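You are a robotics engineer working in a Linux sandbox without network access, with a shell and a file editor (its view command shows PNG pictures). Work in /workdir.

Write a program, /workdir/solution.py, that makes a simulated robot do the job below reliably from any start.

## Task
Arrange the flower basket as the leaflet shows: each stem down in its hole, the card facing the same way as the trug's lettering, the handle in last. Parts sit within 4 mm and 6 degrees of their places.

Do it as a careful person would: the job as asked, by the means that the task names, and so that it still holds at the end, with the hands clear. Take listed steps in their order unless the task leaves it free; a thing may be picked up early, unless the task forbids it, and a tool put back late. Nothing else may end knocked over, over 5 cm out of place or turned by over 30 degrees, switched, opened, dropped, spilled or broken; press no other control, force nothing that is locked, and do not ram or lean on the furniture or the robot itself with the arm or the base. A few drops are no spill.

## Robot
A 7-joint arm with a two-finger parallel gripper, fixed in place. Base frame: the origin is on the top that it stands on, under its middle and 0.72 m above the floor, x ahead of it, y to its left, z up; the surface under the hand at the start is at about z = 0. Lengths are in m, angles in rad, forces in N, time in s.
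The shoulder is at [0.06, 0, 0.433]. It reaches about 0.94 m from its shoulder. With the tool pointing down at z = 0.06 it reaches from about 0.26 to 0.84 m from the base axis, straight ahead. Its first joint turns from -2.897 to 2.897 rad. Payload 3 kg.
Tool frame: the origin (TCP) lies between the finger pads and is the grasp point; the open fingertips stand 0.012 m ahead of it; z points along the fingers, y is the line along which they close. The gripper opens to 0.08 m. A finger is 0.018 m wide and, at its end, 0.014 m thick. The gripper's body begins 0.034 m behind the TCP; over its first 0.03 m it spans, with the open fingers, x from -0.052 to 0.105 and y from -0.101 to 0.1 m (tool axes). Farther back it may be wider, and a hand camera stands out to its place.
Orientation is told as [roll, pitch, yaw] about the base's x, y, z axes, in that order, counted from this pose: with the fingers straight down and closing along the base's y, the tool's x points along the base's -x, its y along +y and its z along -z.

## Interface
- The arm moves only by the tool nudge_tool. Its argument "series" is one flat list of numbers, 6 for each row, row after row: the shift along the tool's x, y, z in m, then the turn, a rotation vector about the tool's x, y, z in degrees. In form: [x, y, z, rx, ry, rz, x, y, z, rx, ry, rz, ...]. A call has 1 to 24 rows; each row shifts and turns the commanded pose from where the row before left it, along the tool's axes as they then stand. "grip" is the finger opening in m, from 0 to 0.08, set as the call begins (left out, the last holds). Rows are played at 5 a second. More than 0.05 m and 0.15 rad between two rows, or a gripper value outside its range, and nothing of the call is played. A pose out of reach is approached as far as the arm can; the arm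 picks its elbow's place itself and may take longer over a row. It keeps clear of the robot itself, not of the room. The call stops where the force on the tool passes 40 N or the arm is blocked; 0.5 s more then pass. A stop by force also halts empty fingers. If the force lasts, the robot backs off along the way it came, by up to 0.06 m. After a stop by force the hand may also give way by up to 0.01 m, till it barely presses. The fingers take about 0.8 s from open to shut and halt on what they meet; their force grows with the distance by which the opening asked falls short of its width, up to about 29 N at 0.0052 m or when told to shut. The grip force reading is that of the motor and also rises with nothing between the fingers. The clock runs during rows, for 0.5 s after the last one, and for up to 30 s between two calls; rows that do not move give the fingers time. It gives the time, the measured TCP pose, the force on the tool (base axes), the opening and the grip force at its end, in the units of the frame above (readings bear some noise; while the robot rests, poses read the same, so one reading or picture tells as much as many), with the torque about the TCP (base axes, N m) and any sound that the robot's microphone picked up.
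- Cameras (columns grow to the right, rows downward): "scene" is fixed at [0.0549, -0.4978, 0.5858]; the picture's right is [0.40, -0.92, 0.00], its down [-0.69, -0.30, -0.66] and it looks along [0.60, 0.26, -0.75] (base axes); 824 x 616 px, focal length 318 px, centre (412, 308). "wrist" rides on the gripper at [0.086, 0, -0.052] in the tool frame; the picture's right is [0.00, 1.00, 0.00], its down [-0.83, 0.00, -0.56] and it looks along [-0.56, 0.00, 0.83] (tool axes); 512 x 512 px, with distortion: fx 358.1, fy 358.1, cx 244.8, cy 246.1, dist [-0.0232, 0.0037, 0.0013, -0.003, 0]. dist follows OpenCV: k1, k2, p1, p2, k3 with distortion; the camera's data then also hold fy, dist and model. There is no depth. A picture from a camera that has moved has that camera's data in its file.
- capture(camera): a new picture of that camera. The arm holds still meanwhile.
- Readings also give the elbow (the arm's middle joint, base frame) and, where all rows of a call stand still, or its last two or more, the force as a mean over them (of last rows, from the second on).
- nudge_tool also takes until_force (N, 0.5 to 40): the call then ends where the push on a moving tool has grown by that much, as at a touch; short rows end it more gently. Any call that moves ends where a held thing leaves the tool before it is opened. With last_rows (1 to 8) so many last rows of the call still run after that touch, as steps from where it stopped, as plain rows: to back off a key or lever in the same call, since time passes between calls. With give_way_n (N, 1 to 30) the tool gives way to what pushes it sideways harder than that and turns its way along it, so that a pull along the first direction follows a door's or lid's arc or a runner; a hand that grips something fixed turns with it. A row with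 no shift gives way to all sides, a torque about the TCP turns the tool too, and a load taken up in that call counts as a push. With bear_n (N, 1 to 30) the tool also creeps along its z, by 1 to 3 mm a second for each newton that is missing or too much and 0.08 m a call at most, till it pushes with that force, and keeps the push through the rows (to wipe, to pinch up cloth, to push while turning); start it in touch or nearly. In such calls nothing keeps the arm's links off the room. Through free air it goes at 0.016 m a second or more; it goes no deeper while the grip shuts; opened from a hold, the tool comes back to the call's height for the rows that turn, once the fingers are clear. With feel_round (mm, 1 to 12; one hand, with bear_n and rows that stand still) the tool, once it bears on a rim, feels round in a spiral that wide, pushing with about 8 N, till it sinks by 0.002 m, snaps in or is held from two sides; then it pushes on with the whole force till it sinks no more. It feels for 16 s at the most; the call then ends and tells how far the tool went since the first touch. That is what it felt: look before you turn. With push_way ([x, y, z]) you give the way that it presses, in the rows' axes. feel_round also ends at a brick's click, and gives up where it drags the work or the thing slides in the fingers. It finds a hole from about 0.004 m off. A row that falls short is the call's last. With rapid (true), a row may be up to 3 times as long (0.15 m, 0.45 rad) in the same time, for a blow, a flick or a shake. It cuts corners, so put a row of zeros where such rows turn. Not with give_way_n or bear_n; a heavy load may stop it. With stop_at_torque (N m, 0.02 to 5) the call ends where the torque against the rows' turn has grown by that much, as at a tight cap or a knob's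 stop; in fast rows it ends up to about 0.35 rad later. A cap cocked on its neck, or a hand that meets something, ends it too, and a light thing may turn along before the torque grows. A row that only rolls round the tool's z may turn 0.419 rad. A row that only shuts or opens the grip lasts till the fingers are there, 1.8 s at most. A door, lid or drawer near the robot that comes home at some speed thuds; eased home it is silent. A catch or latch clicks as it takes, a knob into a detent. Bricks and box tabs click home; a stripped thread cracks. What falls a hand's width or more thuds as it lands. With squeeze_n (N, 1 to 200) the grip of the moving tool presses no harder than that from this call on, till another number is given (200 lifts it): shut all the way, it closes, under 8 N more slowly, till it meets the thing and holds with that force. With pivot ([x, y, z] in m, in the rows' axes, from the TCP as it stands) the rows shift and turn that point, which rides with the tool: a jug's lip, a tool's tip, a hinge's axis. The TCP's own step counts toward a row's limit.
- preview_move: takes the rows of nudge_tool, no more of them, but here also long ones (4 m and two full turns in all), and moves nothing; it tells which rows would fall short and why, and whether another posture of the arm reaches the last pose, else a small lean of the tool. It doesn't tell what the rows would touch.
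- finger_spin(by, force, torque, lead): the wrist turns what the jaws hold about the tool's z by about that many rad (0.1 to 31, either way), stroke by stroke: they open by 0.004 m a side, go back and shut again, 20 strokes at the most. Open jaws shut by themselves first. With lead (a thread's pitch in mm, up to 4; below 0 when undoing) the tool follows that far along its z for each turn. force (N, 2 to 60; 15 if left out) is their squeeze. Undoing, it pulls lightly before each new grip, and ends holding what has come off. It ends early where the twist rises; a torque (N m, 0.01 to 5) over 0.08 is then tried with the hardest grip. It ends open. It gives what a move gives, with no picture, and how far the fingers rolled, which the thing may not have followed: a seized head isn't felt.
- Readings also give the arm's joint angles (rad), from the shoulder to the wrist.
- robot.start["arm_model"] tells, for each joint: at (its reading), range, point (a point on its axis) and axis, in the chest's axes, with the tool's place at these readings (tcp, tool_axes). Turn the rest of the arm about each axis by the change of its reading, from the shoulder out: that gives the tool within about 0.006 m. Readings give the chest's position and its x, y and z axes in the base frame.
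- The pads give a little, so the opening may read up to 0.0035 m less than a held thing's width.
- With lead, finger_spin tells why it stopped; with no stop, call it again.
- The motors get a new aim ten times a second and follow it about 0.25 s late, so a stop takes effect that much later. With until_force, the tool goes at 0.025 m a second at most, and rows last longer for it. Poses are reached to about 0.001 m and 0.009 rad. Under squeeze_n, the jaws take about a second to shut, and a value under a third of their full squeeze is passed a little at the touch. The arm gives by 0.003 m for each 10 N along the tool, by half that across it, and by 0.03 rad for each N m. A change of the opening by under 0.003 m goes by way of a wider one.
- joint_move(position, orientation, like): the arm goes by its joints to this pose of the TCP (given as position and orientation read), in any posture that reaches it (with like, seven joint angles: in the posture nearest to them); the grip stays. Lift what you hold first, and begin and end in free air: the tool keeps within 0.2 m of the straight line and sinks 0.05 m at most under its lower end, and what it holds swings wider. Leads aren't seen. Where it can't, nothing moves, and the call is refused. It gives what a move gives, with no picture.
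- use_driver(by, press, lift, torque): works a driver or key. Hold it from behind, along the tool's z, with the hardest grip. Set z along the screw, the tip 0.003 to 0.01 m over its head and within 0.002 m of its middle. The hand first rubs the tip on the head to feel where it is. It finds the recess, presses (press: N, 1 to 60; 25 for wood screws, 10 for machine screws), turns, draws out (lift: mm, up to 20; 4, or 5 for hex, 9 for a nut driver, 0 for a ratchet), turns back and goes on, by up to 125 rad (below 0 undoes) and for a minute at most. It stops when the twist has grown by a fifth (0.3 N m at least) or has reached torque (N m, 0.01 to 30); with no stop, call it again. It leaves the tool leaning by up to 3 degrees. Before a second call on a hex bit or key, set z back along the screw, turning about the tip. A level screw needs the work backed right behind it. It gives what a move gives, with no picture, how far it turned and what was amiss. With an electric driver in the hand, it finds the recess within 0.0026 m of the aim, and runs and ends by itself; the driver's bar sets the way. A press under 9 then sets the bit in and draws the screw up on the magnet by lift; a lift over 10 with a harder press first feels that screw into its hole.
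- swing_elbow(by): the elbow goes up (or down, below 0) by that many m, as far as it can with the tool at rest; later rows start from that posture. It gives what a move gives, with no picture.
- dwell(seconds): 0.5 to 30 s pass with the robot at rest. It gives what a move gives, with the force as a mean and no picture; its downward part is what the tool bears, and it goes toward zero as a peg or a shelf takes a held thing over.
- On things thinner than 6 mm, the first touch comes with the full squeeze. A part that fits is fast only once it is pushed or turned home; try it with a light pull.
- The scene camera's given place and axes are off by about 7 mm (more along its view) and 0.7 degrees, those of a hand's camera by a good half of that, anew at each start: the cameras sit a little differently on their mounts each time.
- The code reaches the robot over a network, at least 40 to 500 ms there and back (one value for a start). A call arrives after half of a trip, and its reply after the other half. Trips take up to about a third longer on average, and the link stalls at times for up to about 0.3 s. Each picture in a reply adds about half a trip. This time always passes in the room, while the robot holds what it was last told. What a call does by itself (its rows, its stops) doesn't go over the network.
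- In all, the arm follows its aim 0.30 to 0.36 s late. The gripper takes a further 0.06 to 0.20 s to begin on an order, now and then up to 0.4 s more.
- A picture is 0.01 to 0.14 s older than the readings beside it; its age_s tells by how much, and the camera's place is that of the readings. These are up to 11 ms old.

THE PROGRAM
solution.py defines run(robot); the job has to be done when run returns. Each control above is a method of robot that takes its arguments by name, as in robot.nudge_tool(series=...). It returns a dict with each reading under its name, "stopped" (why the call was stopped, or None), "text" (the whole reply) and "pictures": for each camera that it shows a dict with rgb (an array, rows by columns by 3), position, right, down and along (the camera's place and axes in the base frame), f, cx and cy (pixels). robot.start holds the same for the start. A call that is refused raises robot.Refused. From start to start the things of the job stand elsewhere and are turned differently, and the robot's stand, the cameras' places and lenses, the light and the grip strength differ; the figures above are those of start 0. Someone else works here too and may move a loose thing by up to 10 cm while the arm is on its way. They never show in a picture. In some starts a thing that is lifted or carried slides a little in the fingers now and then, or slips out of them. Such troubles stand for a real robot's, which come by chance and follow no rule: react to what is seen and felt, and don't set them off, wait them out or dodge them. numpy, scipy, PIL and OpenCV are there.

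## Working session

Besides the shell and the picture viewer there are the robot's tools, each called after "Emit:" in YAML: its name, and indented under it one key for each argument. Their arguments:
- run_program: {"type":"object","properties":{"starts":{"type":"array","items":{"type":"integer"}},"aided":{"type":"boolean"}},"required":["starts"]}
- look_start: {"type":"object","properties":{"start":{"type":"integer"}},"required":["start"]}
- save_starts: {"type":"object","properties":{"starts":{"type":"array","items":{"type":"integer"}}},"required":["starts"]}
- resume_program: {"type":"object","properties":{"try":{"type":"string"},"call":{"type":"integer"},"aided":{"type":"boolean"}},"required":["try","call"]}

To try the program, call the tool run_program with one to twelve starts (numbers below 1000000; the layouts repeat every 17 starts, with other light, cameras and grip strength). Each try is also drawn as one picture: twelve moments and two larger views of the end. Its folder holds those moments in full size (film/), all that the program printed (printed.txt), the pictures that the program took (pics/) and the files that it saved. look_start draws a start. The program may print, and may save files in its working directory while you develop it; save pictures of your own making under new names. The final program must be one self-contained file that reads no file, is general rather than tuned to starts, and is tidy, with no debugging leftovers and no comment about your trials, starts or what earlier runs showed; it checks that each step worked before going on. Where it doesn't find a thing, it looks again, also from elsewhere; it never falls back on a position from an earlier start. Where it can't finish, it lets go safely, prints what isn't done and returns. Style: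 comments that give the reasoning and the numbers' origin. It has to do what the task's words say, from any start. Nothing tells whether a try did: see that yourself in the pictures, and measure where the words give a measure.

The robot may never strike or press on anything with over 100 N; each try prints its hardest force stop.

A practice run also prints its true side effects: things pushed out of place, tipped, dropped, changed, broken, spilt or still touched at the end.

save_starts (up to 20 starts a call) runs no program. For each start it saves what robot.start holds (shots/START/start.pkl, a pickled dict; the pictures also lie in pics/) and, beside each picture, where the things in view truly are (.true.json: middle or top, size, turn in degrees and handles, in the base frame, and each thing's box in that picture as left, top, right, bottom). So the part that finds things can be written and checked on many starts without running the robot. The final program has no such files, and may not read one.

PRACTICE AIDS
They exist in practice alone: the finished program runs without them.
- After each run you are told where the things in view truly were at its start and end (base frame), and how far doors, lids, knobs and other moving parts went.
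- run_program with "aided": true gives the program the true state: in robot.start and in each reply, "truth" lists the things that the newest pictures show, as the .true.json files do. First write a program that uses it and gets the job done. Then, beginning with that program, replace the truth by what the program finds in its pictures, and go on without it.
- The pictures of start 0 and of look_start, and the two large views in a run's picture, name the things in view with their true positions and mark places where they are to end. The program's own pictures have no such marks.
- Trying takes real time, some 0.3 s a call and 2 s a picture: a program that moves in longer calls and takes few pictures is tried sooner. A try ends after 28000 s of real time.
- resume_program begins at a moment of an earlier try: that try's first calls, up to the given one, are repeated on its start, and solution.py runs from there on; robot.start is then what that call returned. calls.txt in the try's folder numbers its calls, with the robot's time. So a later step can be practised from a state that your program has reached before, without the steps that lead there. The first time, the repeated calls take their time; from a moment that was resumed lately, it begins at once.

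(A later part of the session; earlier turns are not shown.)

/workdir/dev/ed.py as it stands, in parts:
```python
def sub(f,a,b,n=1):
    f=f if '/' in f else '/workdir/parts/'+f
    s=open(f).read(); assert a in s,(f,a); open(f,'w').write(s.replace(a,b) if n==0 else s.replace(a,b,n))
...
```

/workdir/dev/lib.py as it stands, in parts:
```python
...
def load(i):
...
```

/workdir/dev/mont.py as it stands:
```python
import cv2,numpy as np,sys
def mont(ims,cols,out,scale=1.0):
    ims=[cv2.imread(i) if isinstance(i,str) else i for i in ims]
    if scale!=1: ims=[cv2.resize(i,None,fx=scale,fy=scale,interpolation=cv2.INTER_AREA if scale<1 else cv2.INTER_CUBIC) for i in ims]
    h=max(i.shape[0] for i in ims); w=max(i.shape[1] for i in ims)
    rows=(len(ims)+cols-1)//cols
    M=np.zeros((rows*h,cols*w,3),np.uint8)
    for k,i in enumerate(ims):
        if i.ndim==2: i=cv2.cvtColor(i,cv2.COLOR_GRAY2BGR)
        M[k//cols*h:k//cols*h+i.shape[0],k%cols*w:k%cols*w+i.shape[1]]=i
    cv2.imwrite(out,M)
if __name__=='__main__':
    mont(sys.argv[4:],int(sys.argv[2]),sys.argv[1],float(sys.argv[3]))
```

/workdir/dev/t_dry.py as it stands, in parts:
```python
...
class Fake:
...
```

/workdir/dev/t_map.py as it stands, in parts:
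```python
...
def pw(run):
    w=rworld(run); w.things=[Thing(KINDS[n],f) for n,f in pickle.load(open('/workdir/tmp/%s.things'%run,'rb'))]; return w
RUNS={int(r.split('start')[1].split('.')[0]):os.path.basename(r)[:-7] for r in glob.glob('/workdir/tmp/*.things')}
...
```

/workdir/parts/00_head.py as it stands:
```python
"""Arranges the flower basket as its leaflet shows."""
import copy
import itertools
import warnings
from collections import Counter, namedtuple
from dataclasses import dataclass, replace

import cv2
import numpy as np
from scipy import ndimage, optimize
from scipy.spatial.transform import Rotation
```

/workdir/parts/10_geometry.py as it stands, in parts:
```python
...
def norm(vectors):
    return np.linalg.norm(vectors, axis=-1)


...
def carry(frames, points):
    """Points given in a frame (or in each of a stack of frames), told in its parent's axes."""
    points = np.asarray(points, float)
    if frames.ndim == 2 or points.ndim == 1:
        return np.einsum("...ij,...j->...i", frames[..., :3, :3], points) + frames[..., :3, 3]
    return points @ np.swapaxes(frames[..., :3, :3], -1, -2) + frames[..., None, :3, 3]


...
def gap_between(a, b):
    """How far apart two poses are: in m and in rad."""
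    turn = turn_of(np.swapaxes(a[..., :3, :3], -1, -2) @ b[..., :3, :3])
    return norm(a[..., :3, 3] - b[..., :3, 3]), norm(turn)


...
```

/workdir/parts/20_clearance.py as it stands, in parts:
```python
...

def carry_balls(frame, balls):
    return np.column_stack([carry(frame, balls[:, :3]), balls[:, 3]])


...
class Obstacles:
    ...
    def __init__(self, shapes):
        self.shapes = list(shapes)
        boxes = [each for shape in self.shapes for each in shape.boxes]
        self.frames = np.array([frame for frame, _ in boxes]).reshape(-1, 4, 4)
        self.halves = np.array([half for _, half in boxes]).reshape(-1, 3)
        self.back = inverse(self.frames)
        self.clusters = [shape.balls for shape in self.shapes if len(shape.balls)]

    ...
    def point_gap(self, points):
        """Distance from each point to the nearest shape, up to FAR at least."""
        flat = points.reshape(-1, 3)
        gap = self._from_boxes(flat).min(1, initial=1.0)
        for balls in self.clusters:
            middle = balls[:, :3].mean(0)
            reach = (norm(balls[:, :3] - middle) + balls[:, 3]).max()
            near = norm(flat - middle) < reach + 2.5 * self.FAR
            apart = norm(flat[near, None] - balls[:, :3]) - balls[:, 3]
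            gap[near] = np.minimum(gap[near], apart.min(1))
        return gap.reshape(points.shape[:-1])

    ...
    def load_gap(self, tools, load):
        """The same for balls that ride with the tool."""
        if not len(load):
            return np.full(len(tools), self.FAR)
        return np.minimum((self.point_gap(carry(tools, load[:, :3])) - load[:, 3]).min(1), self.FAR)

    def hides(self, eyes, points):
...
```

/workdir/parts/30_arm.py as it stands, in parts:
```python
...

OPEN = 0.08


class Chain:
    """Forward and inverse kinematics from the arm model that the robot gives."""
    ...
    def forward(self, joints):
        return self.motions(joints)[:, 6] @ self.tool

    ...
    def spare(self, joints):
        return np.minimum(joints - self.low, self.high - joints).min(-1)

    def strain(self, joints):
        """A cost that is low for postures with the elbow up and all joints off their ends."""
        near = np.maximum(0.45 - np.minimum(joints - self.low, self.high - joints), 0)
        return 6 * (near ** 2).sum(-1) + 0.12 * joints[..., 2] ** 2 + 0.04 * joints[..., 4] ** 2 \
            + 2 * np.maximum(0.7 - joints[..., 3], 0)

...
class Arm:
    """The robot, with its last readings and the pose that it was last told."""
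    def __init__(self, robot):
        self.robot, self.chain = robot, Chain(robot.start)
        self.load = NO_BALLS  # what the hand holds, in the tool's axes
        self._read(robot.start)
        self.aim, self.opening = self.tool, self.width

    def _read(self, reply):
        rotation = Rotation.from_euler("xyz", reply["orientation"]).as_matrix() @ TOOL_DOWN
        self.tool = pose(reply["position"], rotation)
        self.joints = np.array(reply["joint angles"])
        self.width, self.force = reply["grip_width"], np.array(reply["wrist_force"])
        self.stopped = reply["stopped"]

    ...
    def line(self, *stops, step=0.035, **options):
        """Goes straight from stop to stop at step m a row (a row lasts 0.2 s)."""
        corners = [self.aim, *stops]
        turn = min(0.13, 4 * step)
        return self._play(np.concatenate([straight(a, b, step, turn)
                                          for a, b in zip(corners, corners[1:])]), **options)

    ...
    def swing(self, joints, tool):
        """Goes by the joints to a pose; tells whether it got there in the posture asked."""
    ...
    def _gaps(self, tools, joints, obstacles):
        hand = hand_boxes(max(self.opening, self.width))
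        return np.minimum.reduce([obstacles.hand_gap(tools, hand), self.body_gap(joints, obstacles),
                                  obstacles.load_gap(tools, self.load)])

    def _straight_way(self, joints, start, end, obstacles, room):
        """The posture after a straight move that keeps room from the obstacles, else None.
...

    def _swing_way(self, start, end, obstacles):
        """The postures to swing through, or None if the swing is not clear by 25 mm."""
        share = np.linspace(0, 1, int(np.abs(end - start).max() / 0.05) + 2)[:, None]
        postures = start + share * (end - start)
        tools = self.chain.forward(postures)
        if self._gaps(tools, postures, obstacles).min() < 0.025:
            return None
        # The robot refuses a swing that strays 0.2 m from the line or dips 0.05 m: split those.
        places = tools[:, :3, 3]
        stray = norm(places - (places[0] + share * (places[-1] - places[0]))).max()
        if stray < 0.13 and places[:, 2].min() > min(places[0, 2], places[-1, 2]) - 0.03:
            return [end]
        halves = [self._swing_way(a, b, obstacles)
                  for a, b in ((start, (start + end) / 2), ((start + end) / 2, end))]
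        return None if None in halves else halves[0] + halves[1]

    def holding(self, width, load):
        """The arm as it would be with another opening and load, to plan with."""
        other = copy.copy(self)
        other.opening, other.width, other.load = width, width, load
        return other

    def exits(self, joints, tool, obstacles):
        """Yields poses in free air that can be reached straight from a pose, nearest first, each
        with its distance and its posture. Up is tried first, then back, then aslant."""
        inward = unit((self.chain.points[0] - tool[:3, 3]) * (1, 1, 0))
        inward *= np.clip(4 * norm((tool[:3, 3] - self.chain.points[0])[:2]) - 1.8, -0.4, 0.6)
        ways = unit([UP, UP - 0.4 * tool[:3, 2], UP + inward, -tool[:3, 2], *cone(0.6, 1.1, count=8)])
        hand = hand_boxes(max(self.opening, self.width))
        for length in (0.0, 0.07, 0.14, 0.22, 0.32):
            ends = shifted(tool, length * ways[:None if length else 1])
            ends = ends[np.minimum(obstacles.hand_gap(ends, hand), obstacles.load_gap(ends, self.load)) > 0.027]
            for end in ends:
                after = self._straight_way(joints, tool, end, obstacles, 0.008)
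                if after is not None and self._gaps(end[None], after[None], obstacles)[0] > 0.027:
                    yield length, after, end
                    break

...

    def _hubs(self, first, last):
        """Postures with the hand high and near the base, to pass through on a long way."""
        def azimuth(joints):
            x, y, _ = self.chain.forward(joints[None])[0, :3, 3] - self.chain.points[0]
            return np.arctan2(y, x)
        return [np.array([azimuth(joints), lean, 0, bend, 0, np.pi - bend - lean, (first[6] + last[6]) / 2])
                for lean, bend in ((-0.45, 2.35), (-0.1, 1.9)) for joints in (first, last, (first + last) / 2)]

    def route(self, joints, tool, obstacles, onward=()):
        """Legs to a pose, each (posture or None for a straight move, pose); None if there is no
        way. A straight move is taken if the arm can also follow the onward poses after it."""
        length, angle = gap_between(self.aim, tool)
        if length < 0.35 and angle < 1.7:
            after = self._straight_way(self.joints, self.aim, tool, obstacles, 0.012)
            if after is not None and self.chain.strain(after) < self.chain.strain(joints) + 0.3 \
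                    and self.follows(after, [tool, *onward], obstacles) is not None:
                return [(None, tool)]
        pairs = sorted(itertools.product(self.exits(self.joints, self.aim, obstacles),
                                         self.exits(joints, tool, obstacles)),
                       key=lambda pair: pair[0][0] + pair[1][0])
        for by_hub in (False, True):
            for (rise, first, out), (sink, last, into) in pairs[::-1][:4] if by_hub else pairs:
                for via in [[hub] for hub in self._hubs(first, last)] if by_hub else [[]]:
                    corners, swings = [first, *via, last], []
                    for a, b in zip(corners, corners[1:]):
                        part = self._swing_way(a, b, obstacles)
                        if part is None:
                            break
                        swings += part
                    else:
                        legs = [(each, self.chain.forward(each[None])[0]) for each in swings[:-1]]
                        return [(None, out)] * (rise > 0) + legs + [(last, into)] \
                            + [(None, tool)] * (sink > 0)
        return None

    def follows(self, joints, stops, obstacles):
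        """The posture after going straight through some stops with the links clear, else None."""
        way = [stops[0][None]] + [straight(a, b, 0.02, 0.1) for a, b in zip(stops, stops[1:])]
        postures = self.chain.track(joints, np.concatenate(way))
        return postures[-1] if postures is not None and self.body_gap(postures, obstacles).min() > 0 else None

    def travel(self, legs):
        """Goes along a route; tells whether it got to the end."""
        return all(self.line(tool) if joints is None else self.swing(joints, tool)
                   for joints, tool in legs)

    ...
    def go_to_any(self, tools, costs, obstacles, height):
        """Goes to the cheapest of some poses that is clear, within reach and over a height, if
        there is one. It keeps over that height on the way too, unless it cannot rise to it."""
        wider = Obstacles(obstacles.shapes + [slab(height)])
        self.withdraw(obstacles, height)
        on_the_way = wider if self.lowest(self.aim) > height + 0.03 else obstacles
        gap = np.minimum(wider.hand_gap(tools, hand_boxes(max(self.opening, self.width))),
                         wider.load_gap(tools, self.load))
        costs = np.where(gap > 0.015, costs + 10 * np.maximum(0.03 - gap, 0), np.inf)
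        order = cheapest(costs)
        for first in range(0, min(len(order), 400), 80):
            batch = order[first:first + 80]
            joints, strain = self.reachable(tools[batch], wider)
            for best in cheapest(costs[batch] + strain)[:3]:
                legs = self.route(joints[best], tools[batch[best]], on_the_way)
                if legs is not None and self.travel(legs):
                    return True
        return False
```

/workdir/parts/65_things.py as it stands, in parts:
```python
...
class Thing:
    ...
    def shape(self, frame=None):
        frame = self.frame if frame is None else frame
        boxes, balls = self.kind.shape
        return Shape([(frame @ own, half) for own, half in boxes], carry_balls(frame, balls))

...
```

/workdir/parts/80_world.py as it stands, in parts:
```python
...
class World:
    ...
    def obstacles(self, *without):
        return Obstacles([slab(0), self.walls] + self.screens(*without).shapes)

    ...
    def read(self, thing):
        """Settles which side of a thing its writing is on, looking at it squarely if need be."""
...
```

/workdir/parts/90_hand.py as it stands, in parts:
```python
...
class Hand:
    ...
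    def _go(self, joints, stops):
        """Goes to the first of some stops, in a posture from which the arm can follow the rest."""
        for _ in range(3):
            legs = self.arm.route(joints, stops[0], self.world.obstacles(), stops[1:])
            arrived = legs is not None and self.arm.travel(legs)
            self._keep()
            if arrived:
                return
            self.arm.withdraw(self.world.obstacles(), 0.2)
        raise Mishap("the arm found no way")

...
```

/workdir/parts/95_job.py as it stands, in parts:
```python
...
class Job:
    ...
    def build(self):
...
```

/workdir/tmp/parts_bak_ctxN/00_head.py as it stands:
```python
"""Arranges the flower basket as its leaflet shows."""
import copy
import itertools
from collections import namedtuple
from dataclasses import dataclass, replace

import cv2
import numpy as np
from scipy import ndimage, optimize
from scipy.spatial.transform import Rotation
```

```bash
cd /workdir; cp -r parts tmp/parts_bak_ctx9; cat dev/ed.py; cat > tmp/e.py <<'E'
exec(open('/workdir/dev/ed.py').read())
f='parts/30_arm.py'
s=open(f).read()
a=s.index('    def _swing_way(self'); b=s.index('    def holding(self')
s=s[:a]+'''    def _swing_clear(self, start, end, obstacles, room):
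        count = int(np.abs(end - start).max() / (2 * room)) + 2  # a link's end goes up to 0.9 m a rad
        postures = np.linspace(start, end, count)
        return all(self._gaps(self.chain.forward(part), part, obstacles).min() > room
                   for part in (postures[len(postures) // 9::len(postures) // 4 + 1], postures))

    def _legs(self, start, end):
        """A swing as legs. The robot refuses one that strays 0.2 m from the line or dips 0.05 m,
        so those are split."""
        tools = self.chain.forward(np.linspace(start, end, 21))
        places = tools[:, :3, 3]
        if norm(places - np.linspace(places[0], places[-1], 21)).max() < 0.13 \\
                and places[:, 2].min() > min(places[0, 2], places[-1, 2]) - 0.03:
            return [(end, tools[-1])]
        return self._legs(start, (start + end) / 2) + self._legs((start + end) / 2, end)

'''+s[b:]
a=s.index('    def _hubs(self'); b=s.index('    def follows(self')
s=s[:a]+'''    def _branches(self, tree, other, obstacles, room):
        """New ways for a tree of ways, roomiest first. Each goes on from the nearest way's end
        toward one of the other tree's ends, or toward a posture with the hand high."""
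        ends, theirs = (np.array([way[-1] for way in each]) for each in (tree, other))
        aims = np.concatenate([each[self.chance.integers(len(each), size=12)] for each in (ends, theirs)])
        aims[::2, 1:6] = -0.3, 0, 2.2, 0, 1.2
        aims += self.chance.normal(0, 0.4, aims.shape)
        aims = np.clip(aims, self.chain.low + 0.1, self.chain.high - 0.1)
        nearest = norm(aims[:, None] - ends).argmin(1)
        steps = aims - ends[nearest]
        steps *= 1.8 * room / np.abs(steps).max(1, keepdims=True)
        rays = ends[nearest, None] + np.arange(1, 11)[:, None] * steps[:, None]
        flat = rays.reshape(-1, 7)
        gaps = self._gaps(self.chain.forward(flat), flat, obstacles).reshape(len(rays), -1)
        gaps[self.chain.spare(rays) < 0.05] = -1
        last = np.cumprod(gaps > room, 1).sum(1) - 1
        return [tree[nearest[index]] + [rays[index, last[index]]]
                for index in np.argsort(-gaps[np.arange(len(rays)), last]) if last[index] > 1]

    def _roam(self, firsts, lasts, obstacles, room):
        """Postures to swing through from one of firsts to one of lasts, or None. Random trees
        grow from both sides till they meet; then the way's corners are cut."""
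        trees = [[[each] for each in side] for side in (firsts, lasts)]
        for side in (0, 1) * 15:
            tree, other = trees[side], trees[1 - side]
            new = self._branches(tree, other, obstacles, room)
            tree += new
            for way in new[:3]:
                meets = min(other, key=lambda each: norm(each[-1] - way[-1]))
                if self._swing_clear(way[-1], meets[-1], obstacles, room):
                    whole, kept = (way + meets[::-1])[::1 - 2 * side], [0]
                    while kept[-1] < len(whole) - 1:
                        kept += [next((later for later in range(len(whole) - 1, kept[-1] + 1, -1)
                                       if self._swing_clear(whole[kept[-1]], whole[later], obstacles, room)),
                                      kept[-1] + 1)]
                    return [whole[index] for index in kept]
        return None

    def route(self, joints, tool, obstacles, onward=(), rooms=SWING_ROOMS):
        """Legs to a pose, each (posture or None for a straight move, pose); None if there is no
        way. A straight move is taken if the arm can also follow the onward poses after it."""
        length, angle = gap_between(self.aim, tool)
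        if length < 0.35 and angle < 1.7:
            after = self._straight_way(self.joints, self.aim, tool, obstacles, 0.012)
            if after is not None and self.chain.strain(after) < self.chain.strain(joints) + 0.3 \\
                    and self.follows(after, [tool, *onward], obstacles) is not None:
                return [(None, tool)]
        for room in rooms:
            sides = [list(self.exits(*each, obstacles, room)) for each in ((self.joints, self.aim), (joints, tool))]
            pairs = sorted(itertools.product(*sides), key=lambda pair: pair[0].length + pair[1].length)
            way = next(([out.joints, into.joints] for out, into in pairs
                        if self._swing_clear(out.joints, into.joints, obstacles, room)), None)
            if pairs and not way:
                way = self._roam(*([each.joints for each in side] for side in sides), obstacles, room)
            if way:
                out, into = next((out, into) for out, into in pairs if out.joints is way[0] and into.joints is way[-1])
                legs = [leg for a, b in zip(way, way[1:]) for leg in self._legs(a, b)]
                return [(None, out.tool)] * (out.length > 0) + legs[:-1] + [(into.joints, into.tool)] \\
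                    + [(None, tool)] * (into.length > 0)
        return None

'''+s[b:]
open(f,'w').write(s)
sub(f,'''OPEN = 0.08
''','''OPEN = 0.08
SWING_ROOMS = (0.025, 0.012)  # to leave round a move by the joints: as a rule, and in a tight corner
Exit = namedtuple("Exit", "length joints tool")
''')
sub(f,'''        self._read(robot.start)
''','''        self.chance = np.random.default_rng(0)
        self._read(robot.start)
''')
sub(f,'''    def exits(self, joints, tool, obstacles):
        """Yields poses in free air that can be reached straight from a pose, nearest first, each
        with its distance and its posture. Up is tried first, then back, then aslant."""''','''    def exits(self, joints, tool, obstacles, room=SWING_ROOMS[0]):
        """Yields the Exits to free air that lie straight from a pose, nearest first. Up is tried
        first, then back, then aslant."""''')
sub(f,"obstacles.load_gap(ends, self.load)) > 0.027]","obstacles.load_gap(ends, self.load)) > room + 0.002]")
sub(f,'''self._gaps(end[None], after[None], obstacles)[0] > 0.027:
                    yield length, after, end''','''self._gaps(end[None], after[None], obstacles)[0] > room + 0.002:
                    yield Exit(length, after, end)''')
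sub(f,'''    def travel(self, legs):
        """Goes along a route; tells whether it got to the end."""
        return all(self.line(tool) if joints is None else self.swing(joints, tool)
                   for joints, tool in legs)''','''    def travel(self, legs, obstacles):
        """Goes along a route; tells whether it got to the end. Where the robot will not swing, as
        close to itself or to the table, the tool goes as much of that way in rows as it can."""
        for joints, tool in legs:
            if not (self.line(tool) if joints is None else self.swing(joints, tool)):
                if joints is not None and not self.stopped:
                    tools = self.chain.forward(np.linspace(self.joints, joints, 13))[1:]
                    count = next((count for count in (12, 8, 5, 3)
                                  if self.follows(self.joints, [self.aim, *tools[:count]], obstacles) is not None), 0)
                    if count:
                        self.line(*tools[:count])
                return False
        return True''')
sub(f,'''                legs = self.route(joints[best], tools[batch[best]], on_the_way)
                if legs is not None and self.travel(legs):''','''                legs = self.route(joints[best], tools[batch[best]], on_the_way)
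                if legs is not None and self.travel(legs, on_the_way):''')
sub(f,", onward=(), rooms=SWING_ROOMS):",", onward=()):")
sub(f,"for room in rooms:","for room in SWING_ROOMS:")
sub('parts/90_hand.py',"self.arm.travel(legs)","self.arm.travel(legs, self.world.obstacles())")
E
python3 tmp/e.py; export OMP_NUM_THREADS=1; cat > dev/t_route.py <<'E'
exec(open('/workdir/dev/t_dry.py').read())
_route=Arm.route
def route(s,joints,tool,ob,onward=()):
    t=time.process_time(); r=_route(s,joints,tool,ob,onward)
    print('   route %.1fs'%(time.process_time()-t), r and [('L' if q is None else 'J')+'%.2f'%T[2,3] for q,T in r]); return r
Arm.route=route
S0=STEPS
for k in sys.argv[1:]:
    w=pw(RUNS[int(k)]); R=Fake(int(k)); T0=time.process_time(); job=Job(R); job.world.things=w.things; job.world.walls=w.walls; job.world.unseen=0.08
    print('LAYOUT',k); Job.save_hemmed_in=lambda s:None
    STEPS=S0[:2]
    try: job.build()
    except Exception: traceback.print_exc()
E
(timeout 280 python3 dev/t_route.py 3 8 > tmp/a.txt 2>&1 &  timeout 280 python3 dev/t_route.py 6 5 > tmp/b.txt 2>&1; wait); cat tmp/a.txt tmp/b.txt | cut -c1-150 | grep -v "route 0\.[0-4]s"
```

```text
def sub(f,a,b,n=1):
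    f=f if '/' in f else '/workdir/parts/'+f
    s=open(f).read(); assert a in s,(f,a); open(f,'w').write(s.replace(a,b) if n==0 else s.replace(a,b,n))
def between(f,a,b,new):
    f=f if '/' in f else '/workdir/parts/'+f
    s=open(f).read(); i=s.index(a); j=len(s) if b is None else s.index(b,i); open(f,'w').write(s[:i]+new+s[j:])
LAYOUT 3
  [0|5] PLAN brick in the trug 1.45 <brick [ 0.28  -0.062  0.058]> 12/w54/z54/o80
   route 3.9s ['L0.65', 'J0.49', 'J0.32', 'J0.22', 'J0.16', 'L0.13']
   route 13.9s ['L0.26', 'J0.32', 'J0.32', 'J0.16']
   route 0.6s ['J0.21']
  [61|32] PLAN card in hole 3 of the front row 0.916 <card [0.327 0.019 0.068]> 9/w40/z66/o58
   route 1.7s ['L0.35', 'J0.36', 'J0.28', 'J0.17', 'L0.14']
   route 6.1s ['J0.32', 'J0.33', 'J0.22']
   route 0.7s ['J0.20']
LAYOUT 8
  [0|5] PLAN brick in the trug 0.94 <brick [ 0.348 -0.098  0.058]> -12/w54/z54/o80
   route 1.5s ['J0.36', 'J0.28', 'J0.16', 'L0.13']
   route 4.5s ['L0.20', 'J0.29', 'J0.25', 'L0.18']
  [53|18] PLAN card in hole 3 of the front row 0.444 <card [ 0.421 -0.085  0.068]> 9/w40/z66/o58
   route 1.4s ['J0.19', 'L0.13']
   route 3.9s ['J0.23', 'L0.16']
   route 1.2s ['J0.18']
LAYOUT 6
  [0|3] PLAN brick in the trug 0.656 <brick [ 0.462 -0.112  0.05 ]> -12/w54/z54/o80
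   route 0.5s ['J0.12']
  [38|10] PLAN card in hole 3 of the front row inf None None
  [38|18] PLAN card in hole 3 of the front row 1.41 <card [ 0.12  -0.236  0.068]> 5/w40/z66/o58
   route 0.9s ['L0.32', 'J0.33', 'J0.26', 'J0.16', 'L0.13']
   route 33.5s ['J0.25', 'J0.22', 'J0.16']
   route 0.5s ['J0.27', 'L0.20']
LAYOUT 5
  [0|16] PLAN brick in the trug 0.992 <brick [0.279 0.044 0.058]> 12/w54/z54/o80
   route 1.2s ['J0.30', 'J0.23', 'L0.13']
   SHORT [ 0.2742 -0.0269  0.1703]
   route 12.8s ['L0.17', 'J0.26', 'J0.34', 'J0.18']
  [53|37] PLAN card in hole 3 of the front row 0.454 <card [0.352 0.068 0.068]> 9/w40/z66/o58
   route 1.3s ['L0.40', 'J0.31', 'J0.20', 'L0.13']
   route 4.3s ['J0.19', 'J0.32', 'J0.31', 'J0.23', 'J0.19']
```

```bash
cd /workdir; export OMP_NUM_THREADS=1; cat > tmp/g.py <<'E'
exec(open('/workdir/dev/lib.py').read())
W=pickle.load(open('runs/013_start11/end.pkl','rb'))
for m in W['pics']:
    if m['call'] in (219,):
        for t in m['truth'][:30]:
            if 'sunfl' in t['name'] or 'red' in t['name']: print(t)
E
python3 tmp/g.py; grep -h "gauge <" runs/013_start*/log.txt | grep -v "brick\|handle" | wc -l
```

```text
{'name': 'red chenille rose', 'centre': [0.777, 0.23, 0.023], 'size': [0.03, 0.03, 0.072], 'yaw': -112.0, 'tilt': 90, 'foot_top_z': [0.004, 0.041]}
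{'name': 'red chenille rose', 'centre': [0.368, -0.062, 0.078], 'size': [0.03, 0.03, 0.072], 'yaw': 30.0, 'tilt': 4, 'foot_top_z': [0.041, 0.115]}
{'name': 'chenille sunflower', 'centre': [0.39, 0.032, 0.2], 'size': [0.055, 0.055, 0.142], 'yaw': -150.0, 'tilt': 5, 'foot_top_z': [0.126, 0.274]}
36
```

```bash
cd /workdir; cat > tmp/e.py <<'E'
exec(open('/workdir/dev/ed.py').read())
# faster load gap
sub('20_clearance.py','''        if not len(load):
            return np.full(len(tools), self.FAR)
        return np.minimum((self.point_gap(carry(tools, load[:, :3])) - load[:, 3]).min(1), self.FAR)
''','''        gap = np.full(len(tools), self.FAR)
        for balls in np.array_split(load, len(load) // 40 + 1) if len(load) else []:
            middle, size = bounds(balls)
            near = self.point_gap(carry(tools, middle)) < size + gap
            apart = self.point_gap(carry(tools[near], balls[:, :3])) - balls[:, 3]
            gap[near] = np.minimum(gap[near], apart.min(1))
        return gap
''')
sub('20_clearance.py','''def carry_balls(frame, balls):''','''def bounds(balls):
    """The middle and the radius of one ball round them all."""
    middle = balls[:, :3].mean(0)
    return middle, (norm(balls[:, :3] - middle) + balls[:, 3]).max()


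def carry_balls(frame, balls):''')
sub('20_clearance.py',"self.clusters = [shape.balls for shape in self.shapes if len(shape.balls)]","self.clusters = [(shape.balls, *bounds(shape.balls)) for shape in self.shapes if len(shape.balls)]")
sub('20_clearance.py','''        for balls in self.clusters:
            middle = balls[:, :3].mean(0)
            reach = (norm(balls[:, :3] - middle) + balls[:, 3]).max()
            near = norm(flat - middle) < reach + 2.5 * self.FAR
            apart = norm(flat[near, None] - balls[:, :3]) - balls[:, 3]
            gap[near] = np.minimum(gap[near], apart.min(1))
''','''        for balls, middle, size in self.clusters:
            near = np.flatnonzero(norm(flat - middle) - size < np.minimum(gap, 2.5 * self.FAR))
            if len(near):
                apart = distance.cdist(flat[near], balls[:, :3]) - balls[:, 3]
                gap[near] = np.minimum(gap[near], apart.min(1))
''')
sub('20_clearance.py','''        for balls in self.clusters:
            middle = balls[:, :3].mean(0)
            size = (norm(balls[:, :3] - middle) + balls[:, 3]).max()
''','''        for balls, middle, size in self.clusters:
''')
sub('00_head.py',"from scipy import ndimage, optimize\n","from scipy import ndimage\nfrom scipy.spatial import distance\n")
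sub('10_geometry.py',"    return np.linalg.norm(vectors, axis=-1)","    return np.sqrt(np.einsum(\"...i,...i\", vectors, vectors))")
E
python3 tmp/e.py; grep -n "optimize" parts/*.py; grep -n "distance" parts/*.py | grep -v '"""\|#' | head -20
```

```text
parts/00_head.py:11:from scipy.spatial import distance
parts/20_clearance.py:123:                apart = distance.cdist(flat[near], balls[:, :3]) - balls[:, 3]
parts/60_look.py:35:    def look(self, target, directions, costs, distances, obstacles, height):
parts/60_look.py:38:        eyes = target + np.multiply.outer(distances, directions).reshape(-1, 3)
parts/60_look.py:39:        cost = np.add.outer(0.25 * np.arange(len(distances)), costs).ravel()
parts/80_world.py:55:    def look(self, target, directions, costs, distances):
parts/80_world.py:56:        return self.eyes.look(target, directions, costs, distances, self.obstacles(), self.unseen)
parts/80_world.py:58:    def sweep(self, cells, views, distance):
parts/80_world.py:62:        nearness = np.exp(-0.5 * (norm(spots[:, None] - spots) / (0.22 * distance)) ** 2)
parts/80_world.py:69:                new = picture.shows(picture.pixels(spots)) & (norm(way) < 1.45 * distance) \
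parts/80_world.py:80:            self.look(spots[best], directions, costs, distance * np.array([1, 1.15, 1.3]))
```

```bash
cd /workdir; ls; wc -l parts/*; cat parts/00_head* parts/10_* parts/20_*
```

```text
dev
parts
pics
runs
shots
solution.py
start0
tmp
    13 parts/00_head.py
   116 parts/10_geometry.py
   159 parts/20_clearance.py
   389 parts/30_arm.py
   116 parts/40_picture.py
    44 parts/50_table.py
    48 parts/60_look.py
   218 parts/65_things.py
   124 parts/70_fit.py
   146 parts/72_search.py
    47 parts/75_room.py
   357 parts/80_world.py
    88 parts/82_basket.py
   273 parts/85_plan.py
   236 parts/90_hand.py
   150 parts/95_job.py
  2524 total
"""Arranges the flower basket as its leaflet shows."""
import copy
import itertools
import warnings
from collections import Counter, namedtuple
from dataclasses import dataclass, replace

import cv2
import numpy as np
from scipy import ndimage
from scipy.spatial import distance
from scipy.spatial.transform import Rotation


# ---------------------------------------------------------------------------------------------
# Geometry. Poses are 4 x 4 matrices; most helpers also take stacks of them.
# ---------------------------------------------------------------------------------------------

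UP = np.array([0.0, 0.0, 1.0])
TOOL_DOWN = np.diag([-1.0, 1.0, -1.0])  # the tool's axes at roll = pitch = yaw = 0


class Trouble(Exception):
    """The job cannot go on; the message says why."""


class Mishap(Exception):
    """A step went wrong but may be tried again, after a fresh look at some places."""

    def __init__(self, message, *places):
        super().__init__(message)
        self.places = places


def norm(vectors):
    return np.sqrt(np.einsum("...i,...i", vectors, vectors))


def unit(vectors):
    vectors = np.asarray(vectors, float)
    return vectors / np.maximum(norm(vectors), 1e-12)[..., None]


def cheapest(costs):
    """The indices of the finite costs, lowest first."""
    return np.argsort(costs)[:np.isfinite(costs).sum()]


def heading(angle):
    """The level unit vector at this angle from the base's x."""
    return np.stack([np.cos(angle), np.sin(angle), np.zeros_like(angle, float)], -1)


def cone(*tilts, count=12):
    """Upward directions at these tilts from the vertical, count of them round each."""
    round_about = heading(np.arange(count) * 2 * np.pi / count)
    return np.concatenate([np.cos(tilt) * UP + np.sin(tilt) * round_about if tilt else UP[None]
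                           for tilt in tilts])


def spin(vectors):
    """The rotation matrices of rotation vectors."""
    vectors = np.asarray(vectors, float)
    return Rotation.from_rotvec(vectors.reshape(-1, 3)).as_matrix().reshape(*vectors.shape, 3)


def turn_of(rotations):
    """The rotation vectors of rotation matrices."""
    flat = Rotation.from_matrix(rotations.reshape(-1, 3, 3))
    return flat.as_rotvec().reshape(rotations.shape[:-1])


def pose(position=(0, 0, 0), rotation=np.eye(3)):
    position, rotation = np.asarray(position, float), np.asarray(rotation, float)
    result = np.zeros(np.broadcast_shapes(position.shape[:-1], rotation.shape[:-2]) + (4, 4))
    result[..., :3, :3], result[..., :3, 3], result[..., 3, 3] = rotation, position, 1
    return result


def flat_pose(x, y, yaw, z=0.0):
    return pose((x, y, z), spin(yaw * UP))


HALF_TURN = flat_pose(0, 0, np.pi)


def yaw_of(frame):
    return np.arctan2(frame[1, 0], frame[0, 0])


def inverse(frames):
    back = np.swapaxes(frames[..., :3, :3], -1, -2)
    return pose(-(back @ frames[..., :3, 3:])[..., 0], back)


def carry(frames, points):
    """Points given in a frame (or in each of a stack of frames), told in its parent's axes."""
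    points = np.asarray(points, float)
    if frames.ndim == 2 or points.ndim == 1:
        return np.einsum("...ij,...j->...i", frames[..., :3, :3], points) + frames[..., :3, 3]
    return points @ np.swapaxes(frames[..., :3, :3], -1, -2) + frames[..., None, :3, 3]


def shifted(frames, offset):
    return pose(frames[..., :3, 3] + offset, frames[..., :3, :3])


def gap_between(a, b):
    """How far apart two poses are: in m and in rad."""
    turn = turn_of(np.swapaxes(a[..., :3, :3], -1, -2) @ b[..., :3, :3])
    return norm(a[..., :3, 3] - b[..., :3, 3]), norm(turn)


def straight(start, end, step, turn):
    """Poses on the straight way to end, at most step and turn apart; start is left out."""
    length, angle = gap_between(start, end)
    count = int(max(1, np.ceil(length / step), np.ceil(angle / turn)))
    share = np.arange(1, count + 1)[:, None] / count
    whole = turn_of(start[:3, :3].T @ end[:3, :3])
    return pose(start[:3, 3] + share * (end[:3, 3] - start[:3, 3]),
                start[:3, :3] @ spin(share * whole))


def across(axis):
    """Two unit vectors square to axis and to each other; the first is level."""
    level = np.cross(UP, axis)
    first = unit(level) if norm(level) > 1e-6 else np.array([0.0, 1.0, 0.0])
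    return first, np.cross(axis, first)


# ---------------------------------------------------------------------------------------------
# Clearance. Things are boxes and balls; the hand is boxes along its own axes, the arm balls.
# ---------------------------------------------------------------------------------------------

NO_BALLS = np.zeros((0, 4))
Shape = namedtuple("Shape", "boxes balls", defaults=((), NO_BALLS))


def box(frame, low, high):
    """The box between two corners given in frame, as its middle's pose and its half sizes."""
    low, high = np.asarray(low, float), np.asarray(high, float)
    return frame @ pose((low + high) / 2), np.abs(high - low) / 2


def rod(start, end, radius):
    """A round bar as a row of balls (x, y, z, radius), a radius apart."""
    count = int(np.ceil(norm(np.subtract(end, start)) / radius)) + 1
    return np.column_stack([np.linspace(start, end, count), np.full(count, radius)])


def bounds(balls):
    """The middle and the radius of one ball round them all."""
    middle = balls[:, :3].mean(0)
    return middle, (norm(balls[:, :3] - middle) + balls[:, 3]).max()


def carry_balls(frame, balls):
    return np.column_stack([carry(frame, balls[:, :3]), balls[:, 3]])


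# The hand as (low corner, high corner, room to leave), in the tool's axes. The spans are the
# data sheet's, split into parts as the scene camera shows them. The arm tracks to 1 mm and
# 0.01 rad, so the room grows from 1.5 mm at the fingers to 10 mm at the wrist.
HAND_PARTS = (
    ((-0.023, -0.102, -0.060), (0.023, 0.102, -0.034), 0.004),   # body, finger side
    ((-0.032, -0.104, -0.125), (0.032, 0.104, -0.060), 0.006),   # body, flange side, cable
    ((-0.053, -0.020, -0.082), (-0.020, 0.020, -0.042), 0.004),  # box on its back
    ((0.074, -0.014, -0.082), (0.110, 0.014, -0.044), 0.004),    # camera
    ((0.020, -0.007, -0.100), (0.080, 0.007, -0.064), 0.004),    # camera's boom
    ((-0.046, -0.097, -0.150), (0.046, 0.046, -0.098), 0.008),   # last link with its buttons
    ((-0.046, -0.046, -0.260), (0.046, 0.046, -0.150), 0.010),   # wrist
)
# A finger as (half width, thickness, from z, to z): it thickens toward its root.
FINGER_PARTS = ((0.009, 0.0145, -0.009, 0.012), (0.010, 0.021, -0.020, -0.009),
                (0.0105, 0.027, -0.036, -0.020))
FINGER_ROOM = 0.0015
ARM_ROOM = 0.015
# The robot's own stand, as the scene camera shows it: foot, plate, the base's back, mast, and
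# the base's round column.
STAND = Shape([box(np.eye(4), (-0.140, -0.125, 0.00), (0.125, 0.140, 0.07)),
               box(np.eye(4), (-0.200, -0.140, 0.07), (0.153, 0.218, 0.10)),
               box(np.eye(4), (-0.100, -0.097, 0.10), (0.050, 0.097, 0.20)),
               box(np.eye(4), (-0.190, 0.130, 0.10), (-0.110, 0.210, 1.20))],
              np.linspace((0.06, 0, 0.11, 0.078), (0.06, 0, 0.45, 0.06), 12))


def slab(height):
    """All that is under a height."""
    return Shape([box(np.eye(4), (-3, -3, -1), (3, 3, height))])


def hand_boxes(opening, fingers=True, body=True):
    """Middles, half sizes and the room to leave, for the hand at a finger opening."""
    parts = list(HAND_PARTS) if body else []
    if fingers:
        parts += [((-half, side * opening / 2, low), (half, side * (opening / 2 + thick), high),
                   FINGER_ROOM) for side in (-1, 1) for half, thick, low, high in FINGER_PARTS]
    low, high, room = (np.array(column, float) for column in zip(*parts))
    return (low + high) / 2, np.abs(high - low) / 2, room


def outside(offsets, halves):
    """Signed distance from boxes, of points told from their middles along their axes."""
    excess = np.abs(offsets) - halves
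    return norm(np.maximum(excess, 0)) + np.minimum(excess.max(-1), 0)


def boxes_apart(frames, halves, middles, own_halves):
    """Widest gap over the 15 separating axes between boxes at frames (n) and each of some
    boxes (m) that lie along the axes: n x m, below 0 where they overlap."""
    rotation = frames[:, :3, :3]
    slant = np.abs(rotation)
    offset = frames[:, None, :3, 3] - middles
    gap = (np.abs(offset) - own_halves - (slant @ halves[..., None])[:, None, :, 0]).max(-1)
    gap = np.maximum(gap, (np.abs(offset @ rotation) - halves[:, None] - own_halves @ slant).max(-1))
    theirs = slant[:, :, [1, 2, 0]] * halves[:, None, [2, 0, 1]] \
        + slant[:, :, [2, 0, 1]] * halves[:, None, [1, 2, 0]]
    for i, j, k in ((0, 1, 2), (1, 2, 0), (2, 0, 1)):
        span = np.abs(offset[..., k, None] * rotation[:, None, j]
                      - offset[..., j, None] * rotation[:, None, k])
        ours = own_halves[:, j, None] * slant[:, None, k] + own_halves[:, k, None] * slant[:, None, j]
        length = np.sqrt(np.maximum(1 - rotation[:, None, i] ** 2, 0))
        edge = (span - ours - theirs[:, None, i]) / np.maximum(length, 1e-3)
        gap = np.maximum(gap, np.where(length > 1e-3, edge, -np.inf).max(-1))
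    return gap


class Obstacles:
    """A set of shapes that the hand, the arm and what they hold must keep off."""

    FAR = 0.06  # gaps wider than this are all alike

    def __init__(self, shapes):
        self.shapes = list(shapes)
        boxes = [each for shape in self.shapes for each in shape.boxes]
        self.frames = np.array([frame for frame, _ in boxes]).reshape(-1, 4, 4)
        self.halves = np.array([half for _, half in boxes]).reshape(-1, 3)
        self.back = inverse(self.frames)
        self.clusters = [(shape.balls, *bounds(shape.balls)) for shape in self.shapes if len(shape.balls)]

    def _from_boxes(self, points):
        """Distance of each point (n) from each box (m): n x m."""
        return outside(carry(self.back, points), self.halves[:, None]).T

    def point_gap(self, points):
        """Distance from each point to the nearest shape, up to FAR at least."""
        flat = points.reshape(-1, 3)
        gap = self._from_boxes(flat).min(1, initial=1.0)
        for balls, middle, size in self.clusters:
            near = np.flatnonzero(norm(flat - middle) - size < np.minimum(gap, 2.5 * self.FAR))
            if len(near):
                apart = distance.cdist(flat[near], balls[:, :3]) - balls[:, 3]
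                gap[near] = np.minimum(gap[near], apart.min(1))
        return gap.reshape(points.shape[:-1])

    def hand_gap(self, tools, hand, far=FAR):
        """What is left, beyond the room it needs, between the hand and the shapes at each pose."""
        middles, halves, room = hand
        gap, back = np.full(len(tools), far), inverse(tools)
        # A ball of 0.19 m round the middle of the hand's body holds all of it.
        core, reach = carry(tools, (0.0, 0.0, -0.11)), 0.19 + far
        which, other = np.nonzero(self._from_boxes(core) < reach)
        apart = boxes_apart(back[which] @ self.frames[other], self.halves[other], middles, halves)
        np.minimum.at(gap, which, (apart - room).min(1))
        for balls, middle, size in self.clusters:
            if norm(core - middle).min(initial=9) > reach + size:
                continue
            rough = outside(carry(back, middle)[:, None] - middles, halves) - size - room
            which, part = np.nonzero(rough < gap[:, None])
            local = carry(back[which], balls[:, :3]) - middles[part, None]
            apart = (outside(local, halves[part, None]) - balls[:, 3]).min(1) - room[part]
            np.minimum.at(gap, which, apart)
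        return gap

    def load_gap(self, tools, load):
        """The same for balls that ride with the tool."""
        gap = np.full(len(tools), self.FAR)
        for balls in np.array_split(load, len(load) // 40 + 1) if len(load) else []:
            middle, size = bounds(balls)
            near = self.point_gap(carry(tools, middle)) < size + gap
            apart = self.point_gap(carry(tools[near], balls[:, :3])) - balls[:, 3]
            gap[near] = np.minimum(gap[near], apart.min(1))
        return gap

    def hides(self, eyes, points):
        """Whether the shapes hide each of some points from each eye: eyes x points."""
        ways, runs = unit(eyes[:, None] - points), np.geomspace(0.002, 0.22, 18)[:, None]
        return self.point_gap(points[:, None] + runs * ways[:, :, None]).min(-1) < 0
```

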